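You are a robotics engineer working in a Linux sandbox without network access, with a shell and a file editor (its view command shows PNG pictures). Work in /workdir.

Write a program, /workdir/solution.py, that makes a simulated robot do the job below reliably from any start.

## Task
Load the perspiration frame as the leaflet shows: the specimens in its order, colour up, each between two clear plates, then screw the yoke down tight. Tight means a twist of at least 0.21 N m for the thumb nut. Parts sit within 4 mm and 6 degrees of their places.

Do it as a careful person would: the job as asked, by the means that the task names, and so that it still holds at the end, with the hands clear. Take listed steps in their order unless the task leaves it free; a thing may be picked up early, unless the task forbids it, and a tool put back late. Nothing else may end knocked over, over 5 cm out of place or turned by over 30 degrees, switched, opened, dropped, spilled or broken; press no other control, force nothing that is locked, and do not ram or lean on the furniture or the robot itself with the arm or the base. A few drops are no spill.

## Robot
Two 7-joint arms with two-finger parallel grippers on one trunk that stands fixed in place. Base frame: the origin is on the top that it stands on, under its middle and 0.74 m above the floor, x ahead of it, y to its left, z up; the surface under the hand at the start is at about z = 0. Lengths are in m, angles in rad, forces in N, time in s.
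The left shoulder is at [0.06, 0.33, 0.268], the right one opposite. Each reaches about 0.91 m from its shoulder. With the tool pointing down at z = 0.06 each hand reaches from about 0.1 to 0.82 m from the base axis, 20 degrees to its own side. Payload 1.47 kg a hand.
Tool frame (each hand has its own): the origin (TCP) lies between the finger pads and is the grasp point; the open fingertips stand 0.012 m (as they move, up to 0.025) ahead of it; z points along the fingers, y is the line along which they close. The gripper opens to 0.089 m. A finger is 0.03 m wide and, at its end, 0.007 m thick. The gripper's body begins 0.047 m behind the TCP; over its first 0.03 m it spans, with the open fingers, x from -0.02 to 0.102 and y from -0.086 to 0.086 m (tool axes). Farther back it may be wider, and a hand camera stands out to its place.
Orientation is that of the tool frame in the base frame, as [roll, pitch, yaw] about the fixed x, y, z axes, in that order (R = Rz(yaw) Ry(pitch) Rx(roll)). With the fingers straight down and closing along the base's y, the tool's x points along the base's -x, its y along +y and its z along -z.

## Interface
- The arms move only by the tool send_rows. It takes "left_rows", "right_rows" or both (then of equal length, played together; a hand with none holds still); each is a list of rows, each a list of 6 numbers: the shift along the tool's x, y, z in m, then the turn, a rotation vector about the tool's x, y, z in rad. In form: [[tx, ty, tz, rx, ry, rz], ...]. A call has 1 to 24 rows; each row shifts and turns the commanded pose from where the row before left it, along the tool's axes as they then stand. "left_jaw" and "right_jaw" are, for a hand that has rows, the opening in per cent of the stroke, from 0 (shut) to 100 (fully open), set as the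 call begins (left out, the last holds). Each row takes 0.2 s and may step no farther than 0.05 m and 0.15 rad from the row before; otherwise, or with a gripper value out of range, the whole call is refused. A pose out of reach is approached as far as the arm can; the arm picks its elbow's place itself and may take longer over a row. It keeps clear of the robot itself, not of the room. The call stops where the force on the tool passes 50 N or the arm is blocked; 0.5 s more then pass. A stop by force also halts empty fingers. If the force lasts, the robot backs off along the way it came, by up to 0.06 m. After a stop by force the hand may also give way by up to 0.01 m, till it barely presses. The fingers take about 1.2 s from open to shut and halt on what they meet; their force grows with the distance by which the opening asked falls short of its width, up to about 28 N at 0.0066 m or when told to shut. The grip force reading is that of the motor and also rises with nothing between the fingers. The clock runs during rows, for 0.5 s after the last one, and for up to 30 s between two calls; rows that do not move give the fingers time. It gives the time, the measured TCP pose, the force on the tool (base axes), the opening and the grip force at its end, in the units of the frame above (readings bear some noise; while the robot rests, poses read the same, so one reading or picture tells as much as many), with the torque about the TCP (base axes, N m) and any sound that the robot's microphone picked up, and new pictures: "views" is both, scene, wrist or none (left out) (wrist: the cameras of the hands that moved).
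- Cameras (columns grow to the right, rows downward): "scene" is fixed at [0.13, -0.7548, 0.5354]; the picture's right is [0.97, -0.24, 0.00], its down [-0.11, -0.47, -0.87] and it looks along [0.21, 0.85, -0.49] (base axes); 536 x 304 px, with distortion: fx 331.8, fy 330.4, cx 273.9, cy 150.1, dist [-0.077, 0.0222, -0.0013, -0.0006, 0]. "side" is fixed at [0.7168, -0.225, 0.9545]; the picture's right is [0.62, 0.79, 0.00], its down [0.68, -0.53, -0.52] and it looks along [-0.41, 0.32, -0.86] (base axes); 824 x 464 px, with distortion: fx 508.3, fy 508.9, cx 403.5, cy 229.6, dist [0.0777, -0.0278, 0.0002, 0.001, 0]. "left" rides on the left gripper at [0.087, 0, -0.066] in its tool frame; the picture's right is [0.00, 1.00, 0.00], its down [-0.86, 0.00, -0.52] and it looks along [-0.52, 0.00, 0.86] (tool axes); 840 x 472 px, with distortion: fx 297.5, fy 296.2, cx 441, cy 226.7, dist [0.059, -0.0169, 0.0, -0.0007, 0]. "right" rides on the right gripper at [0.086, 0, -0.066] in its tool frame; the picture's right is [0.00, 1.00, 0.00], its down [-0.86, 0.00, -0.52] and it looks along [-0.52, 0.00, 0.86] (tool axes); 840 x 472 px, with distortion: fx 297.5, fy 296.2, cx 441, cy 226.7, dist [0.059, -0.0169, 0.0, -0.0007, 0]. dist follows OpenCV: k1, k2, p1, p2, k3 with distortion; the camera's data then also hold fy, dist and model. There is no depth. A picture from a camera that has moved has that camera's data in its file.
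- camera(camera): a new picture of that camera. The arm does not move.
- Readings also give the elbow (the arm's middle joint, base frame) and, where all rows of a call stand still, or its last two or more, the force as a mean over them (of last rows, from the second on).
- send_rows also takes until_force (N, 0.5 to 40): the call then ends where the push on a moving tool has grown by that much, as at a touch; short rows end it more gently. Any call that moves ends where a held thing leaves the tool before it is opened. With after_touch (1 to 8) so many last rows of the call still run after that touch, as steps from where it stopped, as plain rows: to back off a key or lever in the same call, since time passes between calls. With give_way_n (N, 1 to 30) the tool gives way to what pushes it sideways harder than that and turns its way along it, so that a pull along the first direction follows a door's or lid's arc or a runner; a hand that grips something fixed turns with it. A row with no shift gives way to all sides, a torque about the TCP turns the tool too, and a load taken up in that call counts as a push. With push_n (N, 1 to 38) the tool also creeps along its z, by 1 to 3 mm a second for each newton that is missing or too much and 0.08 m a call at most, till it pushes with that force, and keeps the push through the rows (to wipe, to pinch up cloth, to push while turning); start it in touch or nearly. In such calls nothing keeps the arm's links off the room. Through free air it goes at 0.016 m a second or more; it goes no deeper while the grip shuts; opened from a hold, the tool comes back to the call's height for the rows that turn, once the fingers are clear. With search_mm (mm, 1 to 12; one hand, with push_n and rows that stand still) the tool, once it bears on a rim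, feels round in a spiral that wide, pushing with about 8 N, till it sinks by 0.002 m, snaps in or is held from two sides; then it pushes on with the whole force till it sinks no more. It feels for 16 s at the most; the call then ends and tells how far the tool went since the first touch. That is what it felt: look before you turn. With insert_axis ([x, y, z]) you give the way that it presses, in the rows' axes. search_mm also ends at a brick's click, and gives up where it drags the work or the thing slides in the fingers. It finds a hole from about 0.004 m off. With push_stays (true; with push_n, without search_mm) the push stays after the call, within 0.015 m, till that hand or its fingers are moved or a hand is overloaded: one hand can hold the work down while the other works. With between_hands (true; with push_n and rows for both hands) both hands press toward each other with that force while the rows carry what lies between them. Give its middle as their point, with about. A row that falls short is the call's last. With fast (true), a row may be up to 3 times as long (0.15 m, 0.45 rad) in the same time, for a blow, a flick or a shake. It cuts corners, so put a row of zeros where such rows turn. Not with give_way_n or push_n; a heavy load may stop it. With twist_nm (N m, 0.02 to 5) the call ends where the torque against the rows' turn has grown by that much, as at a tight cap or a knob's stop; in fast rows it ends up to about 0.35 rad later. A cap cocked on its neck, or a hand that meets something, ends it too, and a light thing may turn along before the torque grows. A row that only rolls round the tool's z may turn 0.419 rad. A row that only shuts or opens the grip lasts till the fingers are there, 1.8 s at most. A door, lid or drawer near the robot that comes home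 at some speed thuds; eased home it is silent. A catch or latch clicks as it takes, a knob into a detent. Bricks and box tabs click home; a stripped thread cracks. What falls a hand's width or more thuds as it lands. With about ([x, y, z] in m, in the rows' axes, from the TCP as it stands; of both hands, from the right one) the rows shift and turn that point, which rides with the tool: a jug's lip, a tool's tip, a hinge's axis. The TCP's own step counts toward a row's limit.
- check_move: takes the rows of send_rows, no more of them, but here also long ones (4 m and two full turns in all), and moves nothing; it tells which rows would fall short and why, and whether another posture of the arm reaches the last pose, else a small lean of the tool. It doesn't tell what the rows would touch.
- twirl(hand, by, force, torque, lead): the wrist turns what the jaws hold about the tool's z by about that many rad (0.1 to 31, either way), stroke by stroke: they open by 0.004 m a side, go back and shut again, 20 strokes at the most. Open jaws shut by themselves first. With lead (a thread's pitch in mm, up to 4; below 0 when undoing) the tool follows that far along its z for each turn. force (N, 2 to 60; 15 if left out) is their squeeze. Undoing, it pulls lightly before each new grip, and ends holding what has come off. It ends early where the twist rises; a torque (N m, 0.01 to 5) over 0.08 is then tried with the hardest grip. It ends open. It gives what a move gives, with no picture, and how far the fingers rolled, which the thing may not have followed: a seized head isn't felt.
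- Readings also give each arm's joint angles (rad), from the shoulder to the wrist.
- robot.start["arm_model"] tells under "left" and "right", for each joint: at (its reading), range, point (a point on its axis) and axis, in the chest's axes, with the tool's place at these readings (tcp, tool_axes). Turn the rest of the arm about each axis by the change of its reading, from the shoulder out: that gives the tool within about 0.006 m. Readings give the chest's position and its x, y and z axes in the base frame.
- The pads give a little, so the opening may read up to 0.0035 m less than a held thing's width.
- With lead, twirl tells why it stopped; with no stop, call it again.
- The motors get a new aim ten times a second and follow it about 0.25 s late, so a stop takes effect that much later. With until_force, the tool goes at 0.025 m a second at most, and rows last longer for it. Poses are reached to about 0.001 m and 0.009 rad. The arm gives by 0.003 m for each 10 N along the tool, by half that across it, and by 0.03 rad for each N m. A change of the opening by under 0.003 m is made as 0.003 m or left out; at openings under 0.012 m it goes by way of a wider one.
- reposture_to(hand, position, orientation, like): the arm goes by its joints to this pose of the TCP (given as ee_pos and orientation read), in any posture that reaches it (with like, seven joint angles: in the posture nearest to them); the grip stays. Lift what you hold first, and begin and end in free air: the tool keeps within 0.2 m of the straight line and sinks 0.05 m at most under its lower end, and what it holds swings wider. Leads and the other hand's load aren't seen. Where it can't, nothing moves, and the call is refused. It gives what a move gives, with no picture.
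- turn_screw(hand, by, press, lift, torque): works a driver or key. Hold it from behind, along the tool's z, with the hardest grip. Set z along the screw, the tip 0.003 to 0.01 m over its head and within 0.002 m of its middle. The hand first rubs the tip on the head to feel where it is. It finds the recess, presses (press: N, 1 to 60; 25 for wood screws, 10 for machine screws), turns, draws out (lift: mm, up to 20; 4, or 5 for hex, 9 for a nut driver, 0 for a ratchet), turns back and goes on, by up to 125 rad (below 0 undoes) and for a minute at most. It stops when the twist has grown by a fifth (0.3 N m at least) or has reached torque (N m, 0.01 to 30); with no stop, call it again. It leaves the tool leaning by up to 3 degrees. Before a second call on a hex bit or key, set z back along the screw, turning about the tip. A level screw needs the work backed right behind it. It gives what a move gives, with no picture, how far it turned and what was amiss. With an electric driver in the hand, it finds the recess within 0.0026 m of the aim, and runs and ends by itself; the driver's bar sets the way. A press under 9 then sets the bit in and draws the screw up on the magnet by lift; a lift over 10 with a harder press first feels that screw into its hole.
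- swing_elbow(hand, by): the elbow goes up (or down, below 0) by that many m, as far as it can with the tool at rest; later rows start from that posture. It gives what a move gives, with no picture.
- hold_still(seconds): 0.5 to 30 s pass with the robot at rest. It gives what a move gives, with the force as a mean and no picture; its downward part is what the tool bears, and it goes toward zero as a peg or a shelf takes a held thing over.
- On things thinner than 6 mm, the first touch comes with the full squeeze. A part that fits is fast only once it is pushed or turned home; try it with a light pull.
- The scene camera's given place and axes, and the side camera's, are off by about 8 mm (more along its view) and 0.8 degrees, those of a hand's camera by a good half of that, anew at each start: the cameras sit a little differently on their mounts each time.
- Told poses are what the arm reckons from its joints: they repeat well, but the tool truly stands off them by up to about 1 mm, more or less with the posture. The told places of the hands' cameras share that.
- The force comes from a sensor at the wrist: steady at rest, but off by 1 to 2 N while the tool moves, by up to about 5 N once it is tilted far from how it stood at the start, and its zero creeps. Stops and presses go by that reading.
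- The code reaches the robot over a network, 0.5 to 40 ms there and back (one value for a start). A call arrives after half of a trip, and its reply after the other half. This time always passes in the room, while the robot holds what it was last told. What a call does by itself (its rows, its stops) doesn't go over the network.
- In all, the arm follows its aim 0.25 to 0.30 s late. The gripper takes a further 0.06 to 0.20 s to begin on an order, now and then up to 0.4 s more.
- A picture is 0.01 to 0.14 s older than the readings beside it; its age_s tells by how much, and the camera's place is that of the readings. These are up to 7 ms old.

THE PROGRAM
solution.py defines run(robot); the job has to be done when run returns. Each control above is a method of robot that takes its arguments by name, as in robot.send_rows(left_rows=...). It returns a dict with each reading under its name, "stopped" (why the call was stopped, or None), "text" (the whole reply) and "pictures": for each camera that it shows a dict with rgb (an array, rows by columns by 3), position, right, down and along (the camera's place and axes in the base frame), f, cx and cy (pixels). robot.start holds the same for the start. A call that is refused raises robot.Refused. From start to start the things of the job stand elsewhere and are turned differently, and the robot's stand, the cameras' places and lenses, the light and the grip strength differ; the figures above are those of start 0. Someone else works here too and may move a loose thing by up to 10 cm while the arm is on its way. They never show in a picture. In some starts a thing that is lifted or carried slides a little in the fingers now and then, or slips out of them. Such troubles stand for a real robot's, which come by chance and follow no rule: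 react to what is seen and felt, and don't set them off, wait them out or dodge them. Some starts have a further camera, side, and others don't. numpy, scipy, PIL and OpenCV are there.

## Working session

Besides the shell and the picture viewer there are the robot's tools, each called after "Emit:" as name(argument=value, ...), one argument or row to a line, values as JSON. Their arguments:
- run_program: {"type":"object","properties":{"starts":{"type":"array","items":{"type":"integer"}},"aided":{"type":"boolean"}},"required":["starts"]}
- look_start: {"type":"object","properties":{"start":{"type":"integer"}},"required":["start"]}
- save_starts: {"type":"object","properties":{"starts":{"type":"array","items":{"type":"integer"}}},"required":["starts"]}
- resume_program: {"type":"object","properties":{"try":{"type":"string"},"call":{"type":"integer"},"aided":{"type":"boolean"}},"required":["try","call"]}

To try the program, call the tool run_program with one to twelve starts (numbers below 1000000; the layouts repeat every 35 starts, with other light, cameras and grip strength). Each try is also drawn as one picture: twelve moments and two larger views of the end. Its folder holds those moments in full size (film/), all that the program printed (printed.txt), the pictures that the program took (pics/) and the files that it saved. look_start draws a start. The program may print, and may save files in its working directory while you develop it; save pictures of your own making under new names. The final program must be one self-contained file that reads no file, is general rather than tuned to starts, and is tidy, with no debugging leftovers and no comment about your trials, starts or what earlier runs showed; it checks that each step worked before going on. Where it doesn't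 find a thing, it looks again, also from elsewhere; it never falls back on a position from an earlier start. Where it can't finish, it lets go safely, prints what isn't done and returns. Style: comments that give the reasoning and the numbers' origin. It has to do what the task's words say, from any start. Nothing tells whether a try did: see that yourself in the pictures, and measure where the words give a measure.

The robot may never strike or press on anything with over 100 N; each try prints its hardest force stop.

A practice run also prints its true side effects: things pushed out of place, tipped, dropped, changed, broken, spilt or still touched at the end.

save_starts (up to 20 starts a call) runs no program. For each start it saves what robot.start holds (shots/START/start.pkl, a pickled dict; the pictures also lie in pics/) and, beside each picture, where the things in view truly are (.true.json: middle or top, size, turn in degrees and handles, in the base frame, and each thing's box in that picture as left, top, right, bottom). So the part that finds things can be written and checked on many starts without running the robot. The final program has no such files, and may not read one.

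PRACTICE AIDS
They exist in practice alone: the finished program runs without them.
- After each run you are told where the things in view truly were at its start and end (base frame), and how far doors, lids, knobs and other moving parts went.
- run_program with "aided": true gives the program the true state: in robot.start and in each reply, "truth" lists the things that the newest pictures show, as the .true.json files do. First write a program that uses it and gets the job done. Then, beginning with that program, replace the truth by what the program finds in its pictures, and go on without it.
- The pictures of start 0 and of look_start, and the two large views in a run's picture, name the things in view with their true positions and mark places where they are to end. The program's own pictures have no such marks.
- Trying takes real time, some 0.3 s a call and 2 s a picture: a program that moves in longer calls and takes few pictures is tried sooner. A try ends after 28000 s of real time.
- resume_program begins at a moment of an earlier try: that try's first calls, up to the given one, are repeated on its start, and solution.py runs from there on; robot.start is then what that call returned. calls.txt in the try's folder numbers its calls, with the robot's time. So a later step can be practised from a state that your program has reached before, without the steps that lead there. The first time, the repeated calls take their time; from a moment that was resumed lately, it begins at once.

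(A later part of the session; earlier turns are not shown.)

Emit:
run_program(
  starts=[0,3,4,7,9,10,19,22,24,26],
  aided=true,
)

```text
start 0: the program ran to its end; ended at 34 s after 26 calls; force stops 0; side effects: none; picture: runs/008_start0/film.png
truly, at the start (base frame, m): frame base middle [0.297, 0.099, 0.045], turned -125.0 degrees; acrylic plate middle [0.26, 0.269, 0.015], turned 20.0 degrees; webbing specimen middle [0.263, -0.204, 0.013], turned -1.0 degrees; acrylic plate middle [0.228, 0.354, 0.015], turned 20.0 degrees; webbing specimen middle [0.266, -0.058, 0.013], turned -1.0 degrees; acrylic plate middle [0.197, 0.438, 0.015], turned 20.0 degrees; webbing specimen middle [0.262, -0.277, 0.013], turned -1.0 degrees; acrylic plate middle [0.459, 0.398, 0.015], turned 13.0 degrees; webbing specimen middle [0.265, -0.131, 0.013], turned -1.0 degrees; acrylic plate middle [0.438, 0.485, 0.015], turned 13.0 degrees; pressure plate middle [0.479, 0.31, 0.023], turned 13.0 degrees; yoke bar middle [0.449, -0.105, 0.004], turned -62.0 degrees; thumb nut middle [0.404, -0.258, 0.008], turned 9.0 degrees; thumb nut middle [0.443, 0.128, 0.008], turned -60.0 degrees; plate rest middle [0.459, 0.398, 0.006], turned -77.0 degrees; plate rest middle [0.264, -0.168, 0.006], turned -91.0 degrees
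truly, at the end (base frame, m): frame base middle [0.297, 0.099, 0.045], turned -125.0 degrees; acrylic plate middle [0.26, 0.269, 0.015], turned 20.0 degrees; webbing specimen middle [0.263, -0.204, 0.013], turned -1.0 degrees; acrylic plate middle [0.228, 0.354, 0.015], turned 20.0 degrees; webbing specimen middle [0.266, -0.058, 0.013], turned -1.0 degrees; acrylic plate middle [0.197, 0.438, 0.015], turned 20.0 degrees; webbing specimen middle [0.262, -0.277, 0.013], turned -1.0 degrees; acrylic plate middle [0.459, 0.398, 0.015], turned 13.0 degrees; webbing specimen middle [0.265, -0.131, 0.013], turned -1.0 degrees; acrylic plate middle [0.438, 0.485, 0.015], turned 13.0 degrees; pressure plate middle [0.479, 0.31, 0.023], turned 13.0 degrees; yoke bar middle [0.449, -0.105, 0.004], turned -62.0 degrees; thumb nut middle [0.404, -0.258, 0.008], turned 9.0 degrees; thumb nut middle [0.443, 0.128, 0.008], turned -60.0 degrees; plate rest middle [0.264, -0.168, 0.006], turned -91.0 degrees; plate rest middle [0.459, 0.398, 0.006], turned -77.0 degrees
17.370989084243774 [array([ 0.218, -0.745,  0.119,  2.248, -0.105,  1.342, -2.569]), array([ 0.63 , -0.742, -0.126,  2.234, -0.33 ,  1.401, -2.349])]

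start 3: the program ran to its end; ended at 35 s after 26 calls; force stops 0; side effects: none; picture: runs/008_start3/film.png
truly, at the start (base frame, m): frame base middle [0.28, -0.232, 0.045], turned -180.0 degrees; acrylic plate middle [0.178, -0.001, 0.015], turned -5.0 degrees; webbing specimen middle [0.251, -0.529, 0.013], turned 15.0 degrees; acrylic plate middle [0.185, 0.089, 0.015], turned -5.0 degrees; webbing specimen middle [0.214, -0.388, 0.013], turned 15.0 degrees; acrylic plate middle [0.193, 0.178, 0.015], turned -5.0 degrees; webbing specimen middle [0.269, -0.6, 0.013], turned 15.0 degrees; acrylic plate middle [0.44, 0.122, 0.015], turned -9.0 degrees; webbing specimen middle [0.233, -0.458, 0.013], turned 15.0 degrees; acrylic plate middle [0.454, 0.211, 0.015], turned -9.0 degrees; pressure plate middle [0.426, 0.034, 0.023], turned -9.0 degrees; yoke bar middle [0.447, -0.242, 0.004], turned 100.0 degrees; thumb nut middle [0.403, -0.491, 0.008], turned -144.0 degrees; thumb nut middle [0.23, -0.089, 0.008], turned -85.0 degrees; plate rest middle [0.44, 0.122, 0.006], turned -99.0 degrees; leaflet middle [0.658, -0.188, 0.133], turned -89.0 degrees
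truly, at the end (base frame, m): frame base middle [0.28, -0.232, 0.045], turned -180.0 degrees; acrylic plate middle [0.178, -0.001, 0.015], turned -5.0 degrees; webbing specimen middle [0.251, -0.529, 0.013], turned 15.0 degrees; acrylic plate middle [0.185, 0.089, 0.015], turned -5.0 degrees; webbing specimen middle [0.214, -0.388, 0.013], turned 15.0 degrees; acrylic plate middle [0.193, 0.178, 0.015], turned -5.0 degrees; webbing specimen middle [0.269, -0.6, 0.013], turned 15.0 degrees; acrylic plate middle [0.44, 0.122, 0.015], turned -9.0 degrees; webbing specimen middle [0.233, -0.458, 0.013], turned 15.0 degrees; acrylic plate middle [0.454, 0.211, 0.015], turned -9.0 degrees; pressure plate middle [0.426, 0.034, 0.023], turned -9.0 degrees; yoke bar middle [0.447, -0.242, 0.004], turned 100.0 degrees; thumb nut middle [0.403, -0.491, 0.008], turned -144.0 degrees; thumb nut middle [0.23, -0.089, 0.008], turned -85.0 degrees; plate rest middle [0.44, 0.122, 0.006], turned -99.0 degrees; leaflet middle [0.658, -0.188, 0.133], turned -89.0 degrees
18.16096830368042 [array([ 0.276, -0.747,  0.084,  2.251, -0.141,  1.344, -2.534]), array([ 0.22 , -0.745,  0.117,  2.248, -0.11 ,  1.339, -2.566])]

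start 4: the program crashed; ended at 13 s after 11 calls; force stops 0; side effects: none; picture: runs/008_start4/film.png
truly, at the start (base frame, m): frame base middle [0.525, -0.111, 0.045], turned 104.0 degrees; acrylic plate middle [0.372, -0.099, 0.015], turned 109.0 degrees; webbing specimen middle [0.818, -0.094, 0.013], turned 108.0 degrees; acrylic plate middle [0.287, -0.128, 0.015], turned 109.0 degrees; webbing specimen middle [0.679, -0.138, 0.013], turned 108.0 degrees; acrylic plate middle [0.201, -0.157, 0.015], turned 109.0 degrees; webbing specimen middle [0.887, -0.071, 0.013], turned 108.0 degrees; acrylic plate middle [0.263, 0.129, 0.015], turned 90.0 degrees; webbing specimen middle [0.748, -0.116, 0.013], turned 108.0 degrees; acrylic plate middle [0.173, 0.13, 0.015], turned 90.0 degrees; pressure plate middle [0.353, 0.129, 0.023], turned 90.0 degrees; yoke bar middle [0.542, 0.041, 0.004], turned -163.0 degrees; thumb nut middle [0.723, 0.037, 0.008], turned -1.0 degrees; thumb nut middle [0.637, 0.123, 0.008], turned 28.0 degrees; plate rest middle [0.263, 0.129, 0.006], turned 0.0 degrees; plate rest middle [0.287, -0.128, 0.006], turned 19.0 degrees
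truly, at the end (base frame, m): frame base middle [0.525, -0.111, 0.045], turned 104.0 degrees; acrylic plate middle [0.372, -0.099, 0.015], turned 109.0 degrees; webbing specimen middle [0.818, -0.094, 0.013], turned 108.0 degrees; acrylic plate middle [0.287, -0.128, 0.015], turned 109.0 degrees; webbing specimen middle [0.679, -0.138, 0.013], turned 108.0 degrees; acrylic plate middle [0.201, -0.157, 0.015], turned 109.0 degrees; webbing specimen middle [0.887, -0.071, 0.013], turned 108.0 degrees; acrylic plate middle [0.263, 0.129, 0.015], turned 90.0 degrees; webbing specimen middle [0.748, -0.116, 0.013], turned 108.0 degrees; acrylic plate middle [0.173, 0.13, 0.015], turned 90.0 degrees; pressure plate middle [0.353, 0.129, 0.023], turned 90.0 degrees; yoke bar middle [0.542, 0.041, 0.004], turned -163.0 degrees; thumb nut middle [0.723, 0.037, 0.008], turned -1.0 degrees; thumb nut middle [0.637, 0.123, 0.008], turned 28.0 degrees; plate rest middle [0.287, -0.128, 0.006], turned 19.0 degrees; plate rest middle [0.263, 0.129, 0.006], turned 0.0 degrees
  [11] send_rows stopped: stopped in row 6 (left hand): the arm was blocked (forearm on something outside); the commanded pose is now the measured one
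Traceback (most recent call last):
  File "solution.py", line 496, in run
    P.go(arm,[[eye_pose(0.27,arm.outward*0.22,0.44,arm.outward*0.25,lean)]])
    ~~~~^^^^^^^^^^^^^^^^^^^^^^^^^^^^^^^^^^^^^^^^^^^^^^^^^^^^^^^^^^^^^^^^^^^^
  File "solution.py", line 443, in go
    self.run(arm, route, gap=gap)
    ~~~~~~~~^^^^^^^^^^^^^^^^^^^^^
  File "solution.py", line 428, in run
    raise Trouble(stopped)
<run_path>.Trouble: stopped in row 6 (left hand): the arm was blocked (forearm on something outside); the commanded pose is now the measured one

start 7: the program ran to its end; ended at 34 s after 26 calls; force stops 0; side effects: none; picture: runs/008_start7/film.png
truly, at the start (base frame, m): frame base middle [0.262, 0.098, 0.045], turned -99.0 degrees; acrylic plate middle [0.212, 0.258, 0.015], turned -5.0 degrees; webbing specimen middle [0.299, -0.257, 0.013], turned -4.0 degrees; acrylic plate middle [0.219, 0.348, 0.015], turned -5.0 degrees; webbing specimen middle [0.308, -0.111, 0.013], turned -4.0 degrees; acrylic plate middle [0.227, 0.437, 0.015], turned -5.0 degrees; webbing specimen middle [0.294, -0.33, 0.013], turned -4.0 degrees; acrylic plate middle [0.459, 0.378, 0.015], turned 1.0 degrees; webbing specimen middle [0.304, -0.184, 0.013], turned -4.0 degrees; acrylic plate middle [0.456, 0.468, 0.015], turned 1.0 degrees; pressure plate middle [0.461, 0.288, 0.023], turned 1.0 degrees; yoke bar middle [0.474, -0.273, 0.004], turned -140.0 degrees; thumb nut middle [0.189, -0.056, 0.008], turned -79.0 degrees; thumb nut middle [0.397, -0.123, 0.008], turned -43.0 degrees; plate rest middle [0.459, 0.378, 0.006], turned -89.0 degrees; plate rest middle [0.219, 0.348, 0.006], turned -95.0 degrees
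truly, at the end (base frame, m): frame base middle [0.262, 0.098, 0.045], turned -99.0 degrees; acrylic plate middle [0.212, 0.258, 0.015], turned -5.0 degrees; webbing specimen middle [0.299, -0.257, 0.013], turned -4.0 degrees; acrylic plate middle [0.219, 0.348, 0.015], turned -5.0 degrees; webbing specimen middle [0.308, -0.111, 0.013], turned -4.0 degrees; acrylic plate middle [0.227, 0.437, 0.015], turned -5.0 degrees; webbing specimen middle [0.294, -0.33, 0.013], turned -4.0 degrees; acrylic plate middle [0.459, 0.378, 0.015], turned 1.0 degrees; webbing specimen middle [0.304, -0.184, 0.013], turned -4.0 degrees; acrylic plate middle [0.456, 0.468, 0.015], turned 1.0 degrees; pressure plate middle [0.461, 0.288, 0.023], turned 1.0 degrees; yoke bar middle [0.474, -0.273, 0.004], turned -140.0 degrees; thumb nut middle [0.189, -0.056, 0.008], turned -79.0 degrees; thumb nut middle [0.397, -0.123, 0.008], turned -43.0 degrees; plate rest middle [0.301, -0.221, 0.006], turned -94.0 degrees; plate rest middle [0.459, 0.378, 0.006], turned -89.0 degrees
17.86189341545105 [array([ 1.117, -0.829, -0.374,  2.211, -0.585,  1.546, -2.096]), array([ 4.220e-01, -7.310e-01, -2.000e-03,  2.239e+00, -2.220e-01,
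        1.367e+00, -2.456e+00])]

start 9: the program ran to its end; ended at 35 s after 26 calls; force stops 0; side effects: none; picture: runs/008_start9/film.png
truly, at the start (base frame, m): frame base middle [0.318, 0.194, 0.045], turned 79.0 degrees; acrylic plate middle [0.308, 0.41, 0.015], turned 27.0 degrees; webbing specimen middle [0.192, -0.137, 0.013], turned -8.0 degrees; acrylic plate middle [0.268, 0.49, 0.015], turned 27.0 degrees; webbing specimen middle [0.212, 0.007, 0.013], turned -8.0 degrees; acrylic plate middle [0.227, 0.571, 0.015], turned 27.0 degrees; webbing specimen middle [0.182, -0.21, 0.013], turned -8.0 degrees; acrylic plate middle [0.476, 0.452, 0.015], turned -5.0 degrees; webbing specimen middle [0.202, -0.065, 0.013], turned -8.0 degrees; acrylic plate middle [0.484, 0.542, 0.015], turned -5.0 degrees; pressure plate middle [0.452, 0.347, 0.023], turned 174.0 degrees; yoke bar middle [0.445, -0.214, 0.004], turned 174.0 degrees; thumb nut middle [0.495, 0.165, 0.008], turned 11.0 degrees; thumb nut middle [0.467, 0.241, 0.008], turned 10.0 degrees; leaflet middle [0.639, 0.12, 0.133], turned -90.0 degrees; plate rest middle [0.268, 0.49, 0.006], turned -63.0 degrees
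truly, at the end (base frame, m): frame base middle [0.318, 0.194, 0.045], turned 79.0 degrees; acrylic plate middle [0.308, 0.41, 0.015], turned 27.0 degrees; webbing specimen middle [0.192, -0.137, 0.013], turned -8.0 degrees; acrylic plate middle [0.268, 0.49, 0.015], turned 27.0 degrees; webbing specimen middle [0.212, 0.007, 0.013], turned -8.0 degrees; acrylic plate middle [0.227, 0.571, 0.015], turned 27.0 degrees; webbing specimen middle [0.182, -0.21, 0.013], turned -8.0 degrees; acrylic plate middle [0.476, 0.452, 0.015], turned -5.0 degrees; webbing specimen middle [0.202, -0.065, 0.013], turned -8.0 degrees; acrylic plate middle [0.484, 0.542, 0.015], turned -5.0 degrees; pressure plate middle [0.452, 0.347, 0.023], turned 174.0 degrees; yoke bar middle [0.445, -0.214, 0.004], turned 174.0 degrees; thumb nut middle [0.495, 0.165, 0.008], turned 11.0 degrees; thumb nut middle [0.467, 0.241, 0.008], turned 10.0 degrees; leaflet middle [0.639, 0.12, 0.133], turned -90.0 degrees
20.72538733482361 [array([ 1.187, -0.852, -0.407,  2.206, -0.616,  1.576, -2.056]), array([ 0.459, -0.738, -0.024,  2.244, -0.243,  1.367, -2.435])]

start 10: the program crashed; ended at 13 s after 11 calls; force stops 0; side effects: none; picture: runs/008_start10/film.png
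truly, at the start (base frame, m): frame base middle [0.458, -0.153, 0.045], turned -7.0 degrees; acrylic plate middle [0.284, -0.118, 0.015], turned 79.0 degrees; webbing specimen middle [0.761, -0.065, 0.013], turned 90.0 degrees; acrylic plate middle [0.195, -0.101, 0.015], turned 79.0 degrees; webbing specimen middle [0.615, -0.065, 0.013], turned 90.0 degrees; acrylic plate middle [0.107, -0.085, 0.015], turned 79.0 degrees; webbing specimen middle [0.834, -0.065, 0.013], turned 90.0 degrees; acrylic plate middle [0.204, 0.119, 0.015], turned 92.0 degrees; webbing specimen middle [0.688, -0.065, 0.013], turned 90.0 degrees; acrylic plate middle [0.114, 0.117, 0.015], turned 92.0 degrees; pressure plate middle [0.312, 0.111, 0.023], turned 73.0 degrees; yoke bar middle [0.477, 0.079, 0.004], turned -166.0 degrees; thumb nut middle [0.676, 0.124, 0.008], turned 117.0 degrees; thumb nut middle [0.606, -0.203, 0.008], turned -19.0 degrees; leaflet middle [0.578, 0.3, 0.133], turned -1.0 degrees; plate rest middle [0.204, 0.119, 0.006], turned 2.0 degrees
truly, at the end (base frame, m): frame base middle [0.458, -0.153, 0.045], turned -7.0 degrees; acrylic plate middle [0.284, -0.118, 0.015], turned 79.0 degrees; webbing specimen middle [0.761, -0.065, 0.013], turned 90.0 degrees; acrylic plate middle [0.195, -0.101, 0.015], turned 79.0 degrees; webbing specimen middle [0.615, -0.065, 0.013], turned 90.0 degrees; acrylic plate middle [0.107, -0.085, 0.015], turned 79.0 degrees; webbing specimen middle [0.834, -0.065, 0.013], turned 90.0 degrees; acrylic plate middle [0.204, 0.119, 0.015], turned 92.0 degrees; webbing specimen middle [0.688, -0.065, 0.013], turned 90.0 degrees; acrylic plate middle [0.114, 0.117, 0.015], turned 92.0 degrees; pressure plate middle [0.312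, 0.111, 0.023], turned 73.0 degrees; yoke bar middle [0.477, 0.079, 0.004], turned -166.0 degrees; thumb nut middle [0.676, 0.124, 0.008], turned 117.0 degrees; thumb nut middle [0.606, -0.203, 0.008], turned -19.0 degrees; leaflet middle [0.578, 0.3, 0.133], turned -1.0 degrees; plate rest middle [0.195, -0.101, 0.006], turned -11.0 degrees
  [11] send_rows stopped: stopped in row 7 (left hand): the arm was blocked (forearm on something outside); the commanded pose is now the measured one
Traceback (most recent call last):
  File "solution.py", line 496, in run
    P.go(arm,[[eye_pose(0.27,arm.outward*0.22,0.44,arm.outward*0.25,lean)]])
    ~~~~^^^^^^^^^^^^^^^^^^^^^^^^^^^^^^^^^^^^^^^^^^^^^^^^^^^^^^^^^^^^^^^^^^^^
  File "solution.py", line 443, in go
    self.run(arm, route, gap=gap)
    ~~~~~~~~^^^^^^^^^^^^^^^^^^^^^
  File "solution.py", line 428, in run
    raise Trouble(stopped)
<run_path>.Trouble: stopped in row 7 (left hand): the arm was blocked (forearm on something outside); the commanded pose is now the measured one

start 19: the program ran to its end; ended at 35 s after 26 calls; force stops 0; side effects: none; picture: runs/008_start19/film.png
truly, at the start (base frame, m): frame base middle [0.284, 0.243, 0.045], turned 77.0 degrees; acrylic plate middle [0.192, 0.411, 0.015], turned 7.0 degrees; webbing specimen middle [0.22, -0.052, 0.013], turned -15.0 degrees; acrylic plate middle [0.181, 0.501, 0.015], turned 7.0 degrees; webbing specimen middle [0.258, 0.089, 0.013], turned -15.0 degrees; acrylic plate middle [0.169, 0.59, 0.015], turned 7.0 degrees; webbing specimen middle [0.201, -0.122, 0.013], turned -15.0 degrees; acrylic plate middle [0.465, 0.535, 0.015], turned -9.0 degrees; webbing specimen middle [0.239, 0.019, 0.013], turned -15.0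 degrees; acrylic plate middle [0.48, 0.624, 0.015], turned -9.0 degrees; pressure plate middle [0.45, 0.446, 0.023], turned -9.0 degrees; yoke bar middle [0.437, -0.05, 0.004], turned 104.0 degrees; thumb nut middle [0.467, 0.356, 0.008], turned 16.0 degrees; thumb nut middle [0.382, 0.172, 0.008], turned -94.0 degrees; plate rest middle [0.465, 0.535, 0.006], turned -99.0 degrees; plate rest middle [0.181, 0.501, 0.006], turned -83.0 degrees
truly, at the end (base frame, m): frame base middle [0.284, 0.243, 0.045], turned 77.0 degrees; acrylic plate middle [0.192, 0.411, 0.015], turned 7.0 degrees; webbing specimen middle [0.22, -0.052, 0.013], turned -15.0 degrees; acrylic plate middle [0.181, 0.501, 0.015], turned 7.0 degrees; webbing specimen middle [0.258, 0.089, 0.013], turned -15.0 degrees; acrylic plate middle [0.169, 0.59, 0.015], turned 7.0 degrees; webbing specimen middle [0.201, -0.122, 0.013], turned -15.0 degrees; acrylic plate middle [0.465, 0.535, 0.015], turned -9.0 degrees; webbing specimen middle [0.239, 0.019, 0.013], turned -15.0 degrees; acrylic plate middle [0.48, 0.624, 0.015], turned -9.0 degrees; pressure plate middle [0.45, 0.446, 0.023], turned -9.0 degrees; yoke bar middle [0.437, -0.05, 0.004], turned 104.0 degrees; thumb nut middle [0.467, 0.356, 0.008], turned 16.0 degrees; thumb nut middle [0.382, 0.172, 0.008], turned -94.0 degrees; leaflet middle [0.649, 0.191, 0.133], turned -92.0 degrees
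17.527364015579224 [array([ 0.705, -0.757, -0.171,  2.239, -0.368,  1.41 , -2.313]), array([ 0.267, -0.742,  0.091,  2.248, -0.138,  1.344, -2.536])]

start 22: the program crashed; ended at 3 s after 3 calls; force stops 0; side effects: none; picture: runs/008_start22/film.png
truly, at the start (base frame, m): frame base middle [0.434, -0.002, 0.045], turned 3.0 degrees; acrylic plate middle [0.598, 0.173, 0.015], turned -88.0 degrees; webbing specimen middle [0.144, 0.15, 0.013], turned -65.0 degrees; acrylic plate middle [0.688, 0.176, 0.015], turned -88.0 degrees; webbing specimen middle [0.276, 0.213, 0.013], turned -65.0 degrees; acrylic plate middle [0.777, 0.18, 0.015], turned -88.0 degrees; webbing specimen middle [0.079, 0.118, 0.013], turned -65.0 degrees; acrylic plate middle [0.712, -0.112, 0.015], turned -100.0 degrees; webbing specimen middle [0.21, 0.181, 0.013], turned -65.0 degrees; acrylic plate middle [0.8, -0.127, 0.015], turned -100.0 degrees; pressure plate middle [0.623, -0.097, 0.023], turned -100.0 degrees; yoke bar middle [0.368, -0.132, 0.004], turned 23.0 degrees; thumb nut middle [0.211, -0.064, 0.008], turned 78.0 degrees; thumb nut middle [0.476, 0.115, 0.008], turned 47.0 degrees; leaflet middle [0.382, -0.306, 0.133], turned -178.0 degrees; plate rest middle [0.712, -0.112, 0.006], turned 170.0 degrees
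truly, at the end (base frame, m): frame base middle [0.434, -0.002, 0.045], turned 3.0 degrees; acrylic plate middle [0.598, 0.173, 0.015], turned -88.0 degrees; webbing specimen middle [0.144, 0.15, 0.013], turned -65.0 degrees; acrylic plate middle [0.688, 0.176, 0.015], turned -88.0 degrees; webbing specimen middle [0.276, 0.213, 0.013], turned -65.0 degrees; acrylic plate middle [0.777, 0.18, 0.015], turned -88.0 degrees; webbing specimen middle [0.079, 0.118, 0.013], turned -65.0 degrees; acrylic plate middle [0.712, -0.112, 0.015], turned -100.0 degrees; webbing specimen middle [0.21, 0.181, 0.013], turned -65.0 degrees; acrylic plate middle [0.8, -0.127, 0.015], turned -100.0 degrees; pressure plate middle [0.623, -0.097, 0.023], turned -100.0 degrees; yoke bar middle [0.368, -0.132, 0.004], turned 23.0 degrees; thumb nut middle [0.211, -0.064, 0.008], turned 78.0 degrees; thumb nut middle [0.476, 0.115, 0.008], turned 47.0 degrees; leaflet middle [0.382, -0.306, 0.133], turned -178.0 degrees; plate rest middle [0.177, 0.165, 0.006], turned -155.0 degrees
  [3] send_rows stopped: stopped in row 5 (right hand): the arm was blocked (forearm on something outside); the commanded pose is now the measured one
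Traceback (most recent call last):
  File "solution.py", line 493, in run
    P.go(arm,[[eye_pose(0.27,arm.outward*0.22,0.44,arm.outward*0.25,-0.35)]])
    ~~~~^^^^^^^^^^^^^^^^^^^^^^^^^^^^^^^^^^^^^^^^^^^^^^^^^^^^^^^^^^^^^^^^^^^^^
  File "solution.py", line 443, in go
    self.run(arm, route, gap=gap)
    ~~~~~~~~^^^^^^^^^^^^^^^^^^^^^
  File "solution.py", line 428, in run
    raise Trouble(stopped)
<run_path>.Trouble: stopped in row 5 (right hand): the arm was blocked (forearm on something outside); the commanded pose is now the measured one

start 24: the program ran to its end; ended at 35 s after 26 calls; force stops 0; side effects: none; picture: runs/008_start24/film.png
truly, at the start (base frame, m): frame base middle [0.207, -0.19, 0.045], turned 176.0 degrees; acrylic plate middle [0.154, -0.024, 0.015], turned -9.0 degrees; webbing specimen middle [0.258, -0.482, 0.013], turned -21.0 degrees; acrylic plate middle [0.168, 0.064, 0.015], turned -9.0 degrees; webbing specimen middle [0.309, -0.345, 0.013], turned -21.0 degrees; acrylic plate middle [0.182, 0.153, 0.015], turned -9.0 degrees; webbing specimen middle [0.232, -0.55, 0.013], turned -21.0 degrees; acrylic plate middle [0.459, 0.083, 0.015], turned 3.0 degrees; webbing specimen middle [0.283, -0.414, 0.013], turned -21.0 degrees; acrylic plate middle [0.454, 0.173, 0.015], turned 3.0 degrees; pressure plate middle [0.455, -0.023, 0.023], turned 61.0 degrees; yoke bar middle [0.408, -0.237, 0.004], turned -94.0 degrees; thumb nut middle [0.443, -0.375, 0.008], turned -89.0 degrees; thumb nut middle [0.411, -0.531, 0.008], turned -4.0 degrees; plate rest middle [0.168, 0.064, 0.006], turned -99.0 degrees; plate rest middle [0.459, 0.083, 0.006], turned -87.0 degrees
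truly, at the end (base frame, m): frame base middle [0.207, -0.19, 0.045], turned 176.0 degrees; acrylic plate middle [0.154, -0.024, 0.015], turned -9.0 degrees; webbing specimen middle [0.258, -0.482, 0.013], turned -21.0 degrees; acrylic plate middle [0.168, 0.064, 0.015], turned -9.0 degrees; webbing specimen middle [0.309, -0.345, 0.013], turned -21.0 degrees; acrylic plate middle [0.182, 0.153, 0.015], turned -9.0 degrees; webbing specimen middle [0.232, -0.55, 0.013], turned -21.0 degrees; acrylic plate middle [0.459, 0.083, 0.015], turned 3.0 degrees; webbing specimen middle [0.283, -0.414, 0.013], turned -21.0 degrees; acrylic plate middle [0.454, 0.173, 0.015], turned 3.0 degrees; pressure plate middle [0.455, -0.023, 0.023], turned 61.0 degrees; yoke bar middle [0.408, -0.237, 0.004], turned -94.0 degrees; thumb nut middle [0.443, -0.375, 0.008], turned -89.0 degrees; thumb nut middle [0.411, -0.531, 0.008], turned -4.0 degrees; leaflet middle [0.644, -0.19, 0.133], turned -91.0 degrees; plate rest middle [0.459, 0.083, 0.006], turned -87.0 degrees
18.664966821670532 [array([ 0.391, -0.74 ,  0.014,  2.248, -0.202,  1.356, -2.475]), array([ 0.463, -0.74 , -0.026,  2.248, -0.244,  1.363, -2.429])]

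start 26: the program ran to its end; ended at 34 s after 26 calls; force stops 0; side effects: none; picture: runs/008_start26/film.png
truly, at the start (base frame, m): frame base middle [0.222, 0.264, 0.045], turned 145.0 degrees; acrylic plate middle [0.095, 0.454, 0.015], turned -24.0 degrees; webbing specimen middle [0.184, -0.059, 0.013], turned -13.0 degrees; acrylic plate middle [0.132, 0.536, 0.015], turned -24.0 degrees; webbing specimen middle [0.217, 0.084, 0.013], turned -13.0 degrees; acrylic plate middle [0.169, 0.618, 0.015], turned -24.0 degrees; webbing specimen middle [0.167, -0.13, 0.013], turned -13.0 degrees; acrylic plate middle [0.423, 0.498, 0.015], turned -4.0 degrees; webbing specimen middle [0.201, 0.013, 0.013], turned -13.0 degrees; acrylic plate middle [0.429, 0.588, 0.015], turned -4.0 degrees; pressure plate middle [0.397, 0.407, 0.023], turned 5.0 degrees; yoke bar middle [0.382, -0.034, 0.004], turned -172.0 degrees; thumb nut middle [0.373, 0.168, 0.008], turned -136.0 degrees; thumb nut middle [0.413, -0.161, 0.008], turned 140.0 degrees; leaflet middle [0.606, 0.13, 0.133], turned -90.0 degrees; plate rest middle [0.423, 0.498, 0.006], turned -94.0 degrees
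truly, at the end (base frame, m): frame base middle [0.222, 0.264, 0.045], turned 145.0 degrees; acrylic plate middle [0.095, 0.454, 0.015], turned -24.0 degrees; webbing specimen middle [0.184, -0.059, 0.013], turned -13.0 degrees; acrylic plate middle [0.132, 0.536, 0.015], turned -24.0 degrees; webbing specimen middle [0.217, 0.084, 0.013], turned -13.0 degrees; acrylic plate middle [0.169, 0.618, 0.015], turned -24.0 degrees; webbing specimen middle [0.167, -0.13, 0.013], turned -13.0 degrees; acrylic plate middle [0.423, 0.498, 0.015], turned -4.0 degrees; webbing specimen middle [0.201, 0.013, 0.013], turned -13.0 degrees; acrylic plate middle [0.429, 0.588, 0.015], turned -4.0 degrees; pressure plate middle [0.397, 0.407, 0.023], turned 5.0 degrees; yoke bar middle [0.382, -0.034, 0.004], turned -172.0 degrees; thumb nut middle [0.373, 0.168, 0.008], turned -136.0 degrees; thumb nut middle [0.413, -0.161, 0.008], turned 140.0 degrees; leaflet middle [0.606, 0.13, 0.133], turned -90.0 degrees
21.110224723815918 [array([ 1.026, -0.803, -0.333,  2.213, -0.538,  1.513, -2.14 ]), array([ 0.312, -0.737,  0.061,  2.243, -0.161,  1.354, -2.517])]
```

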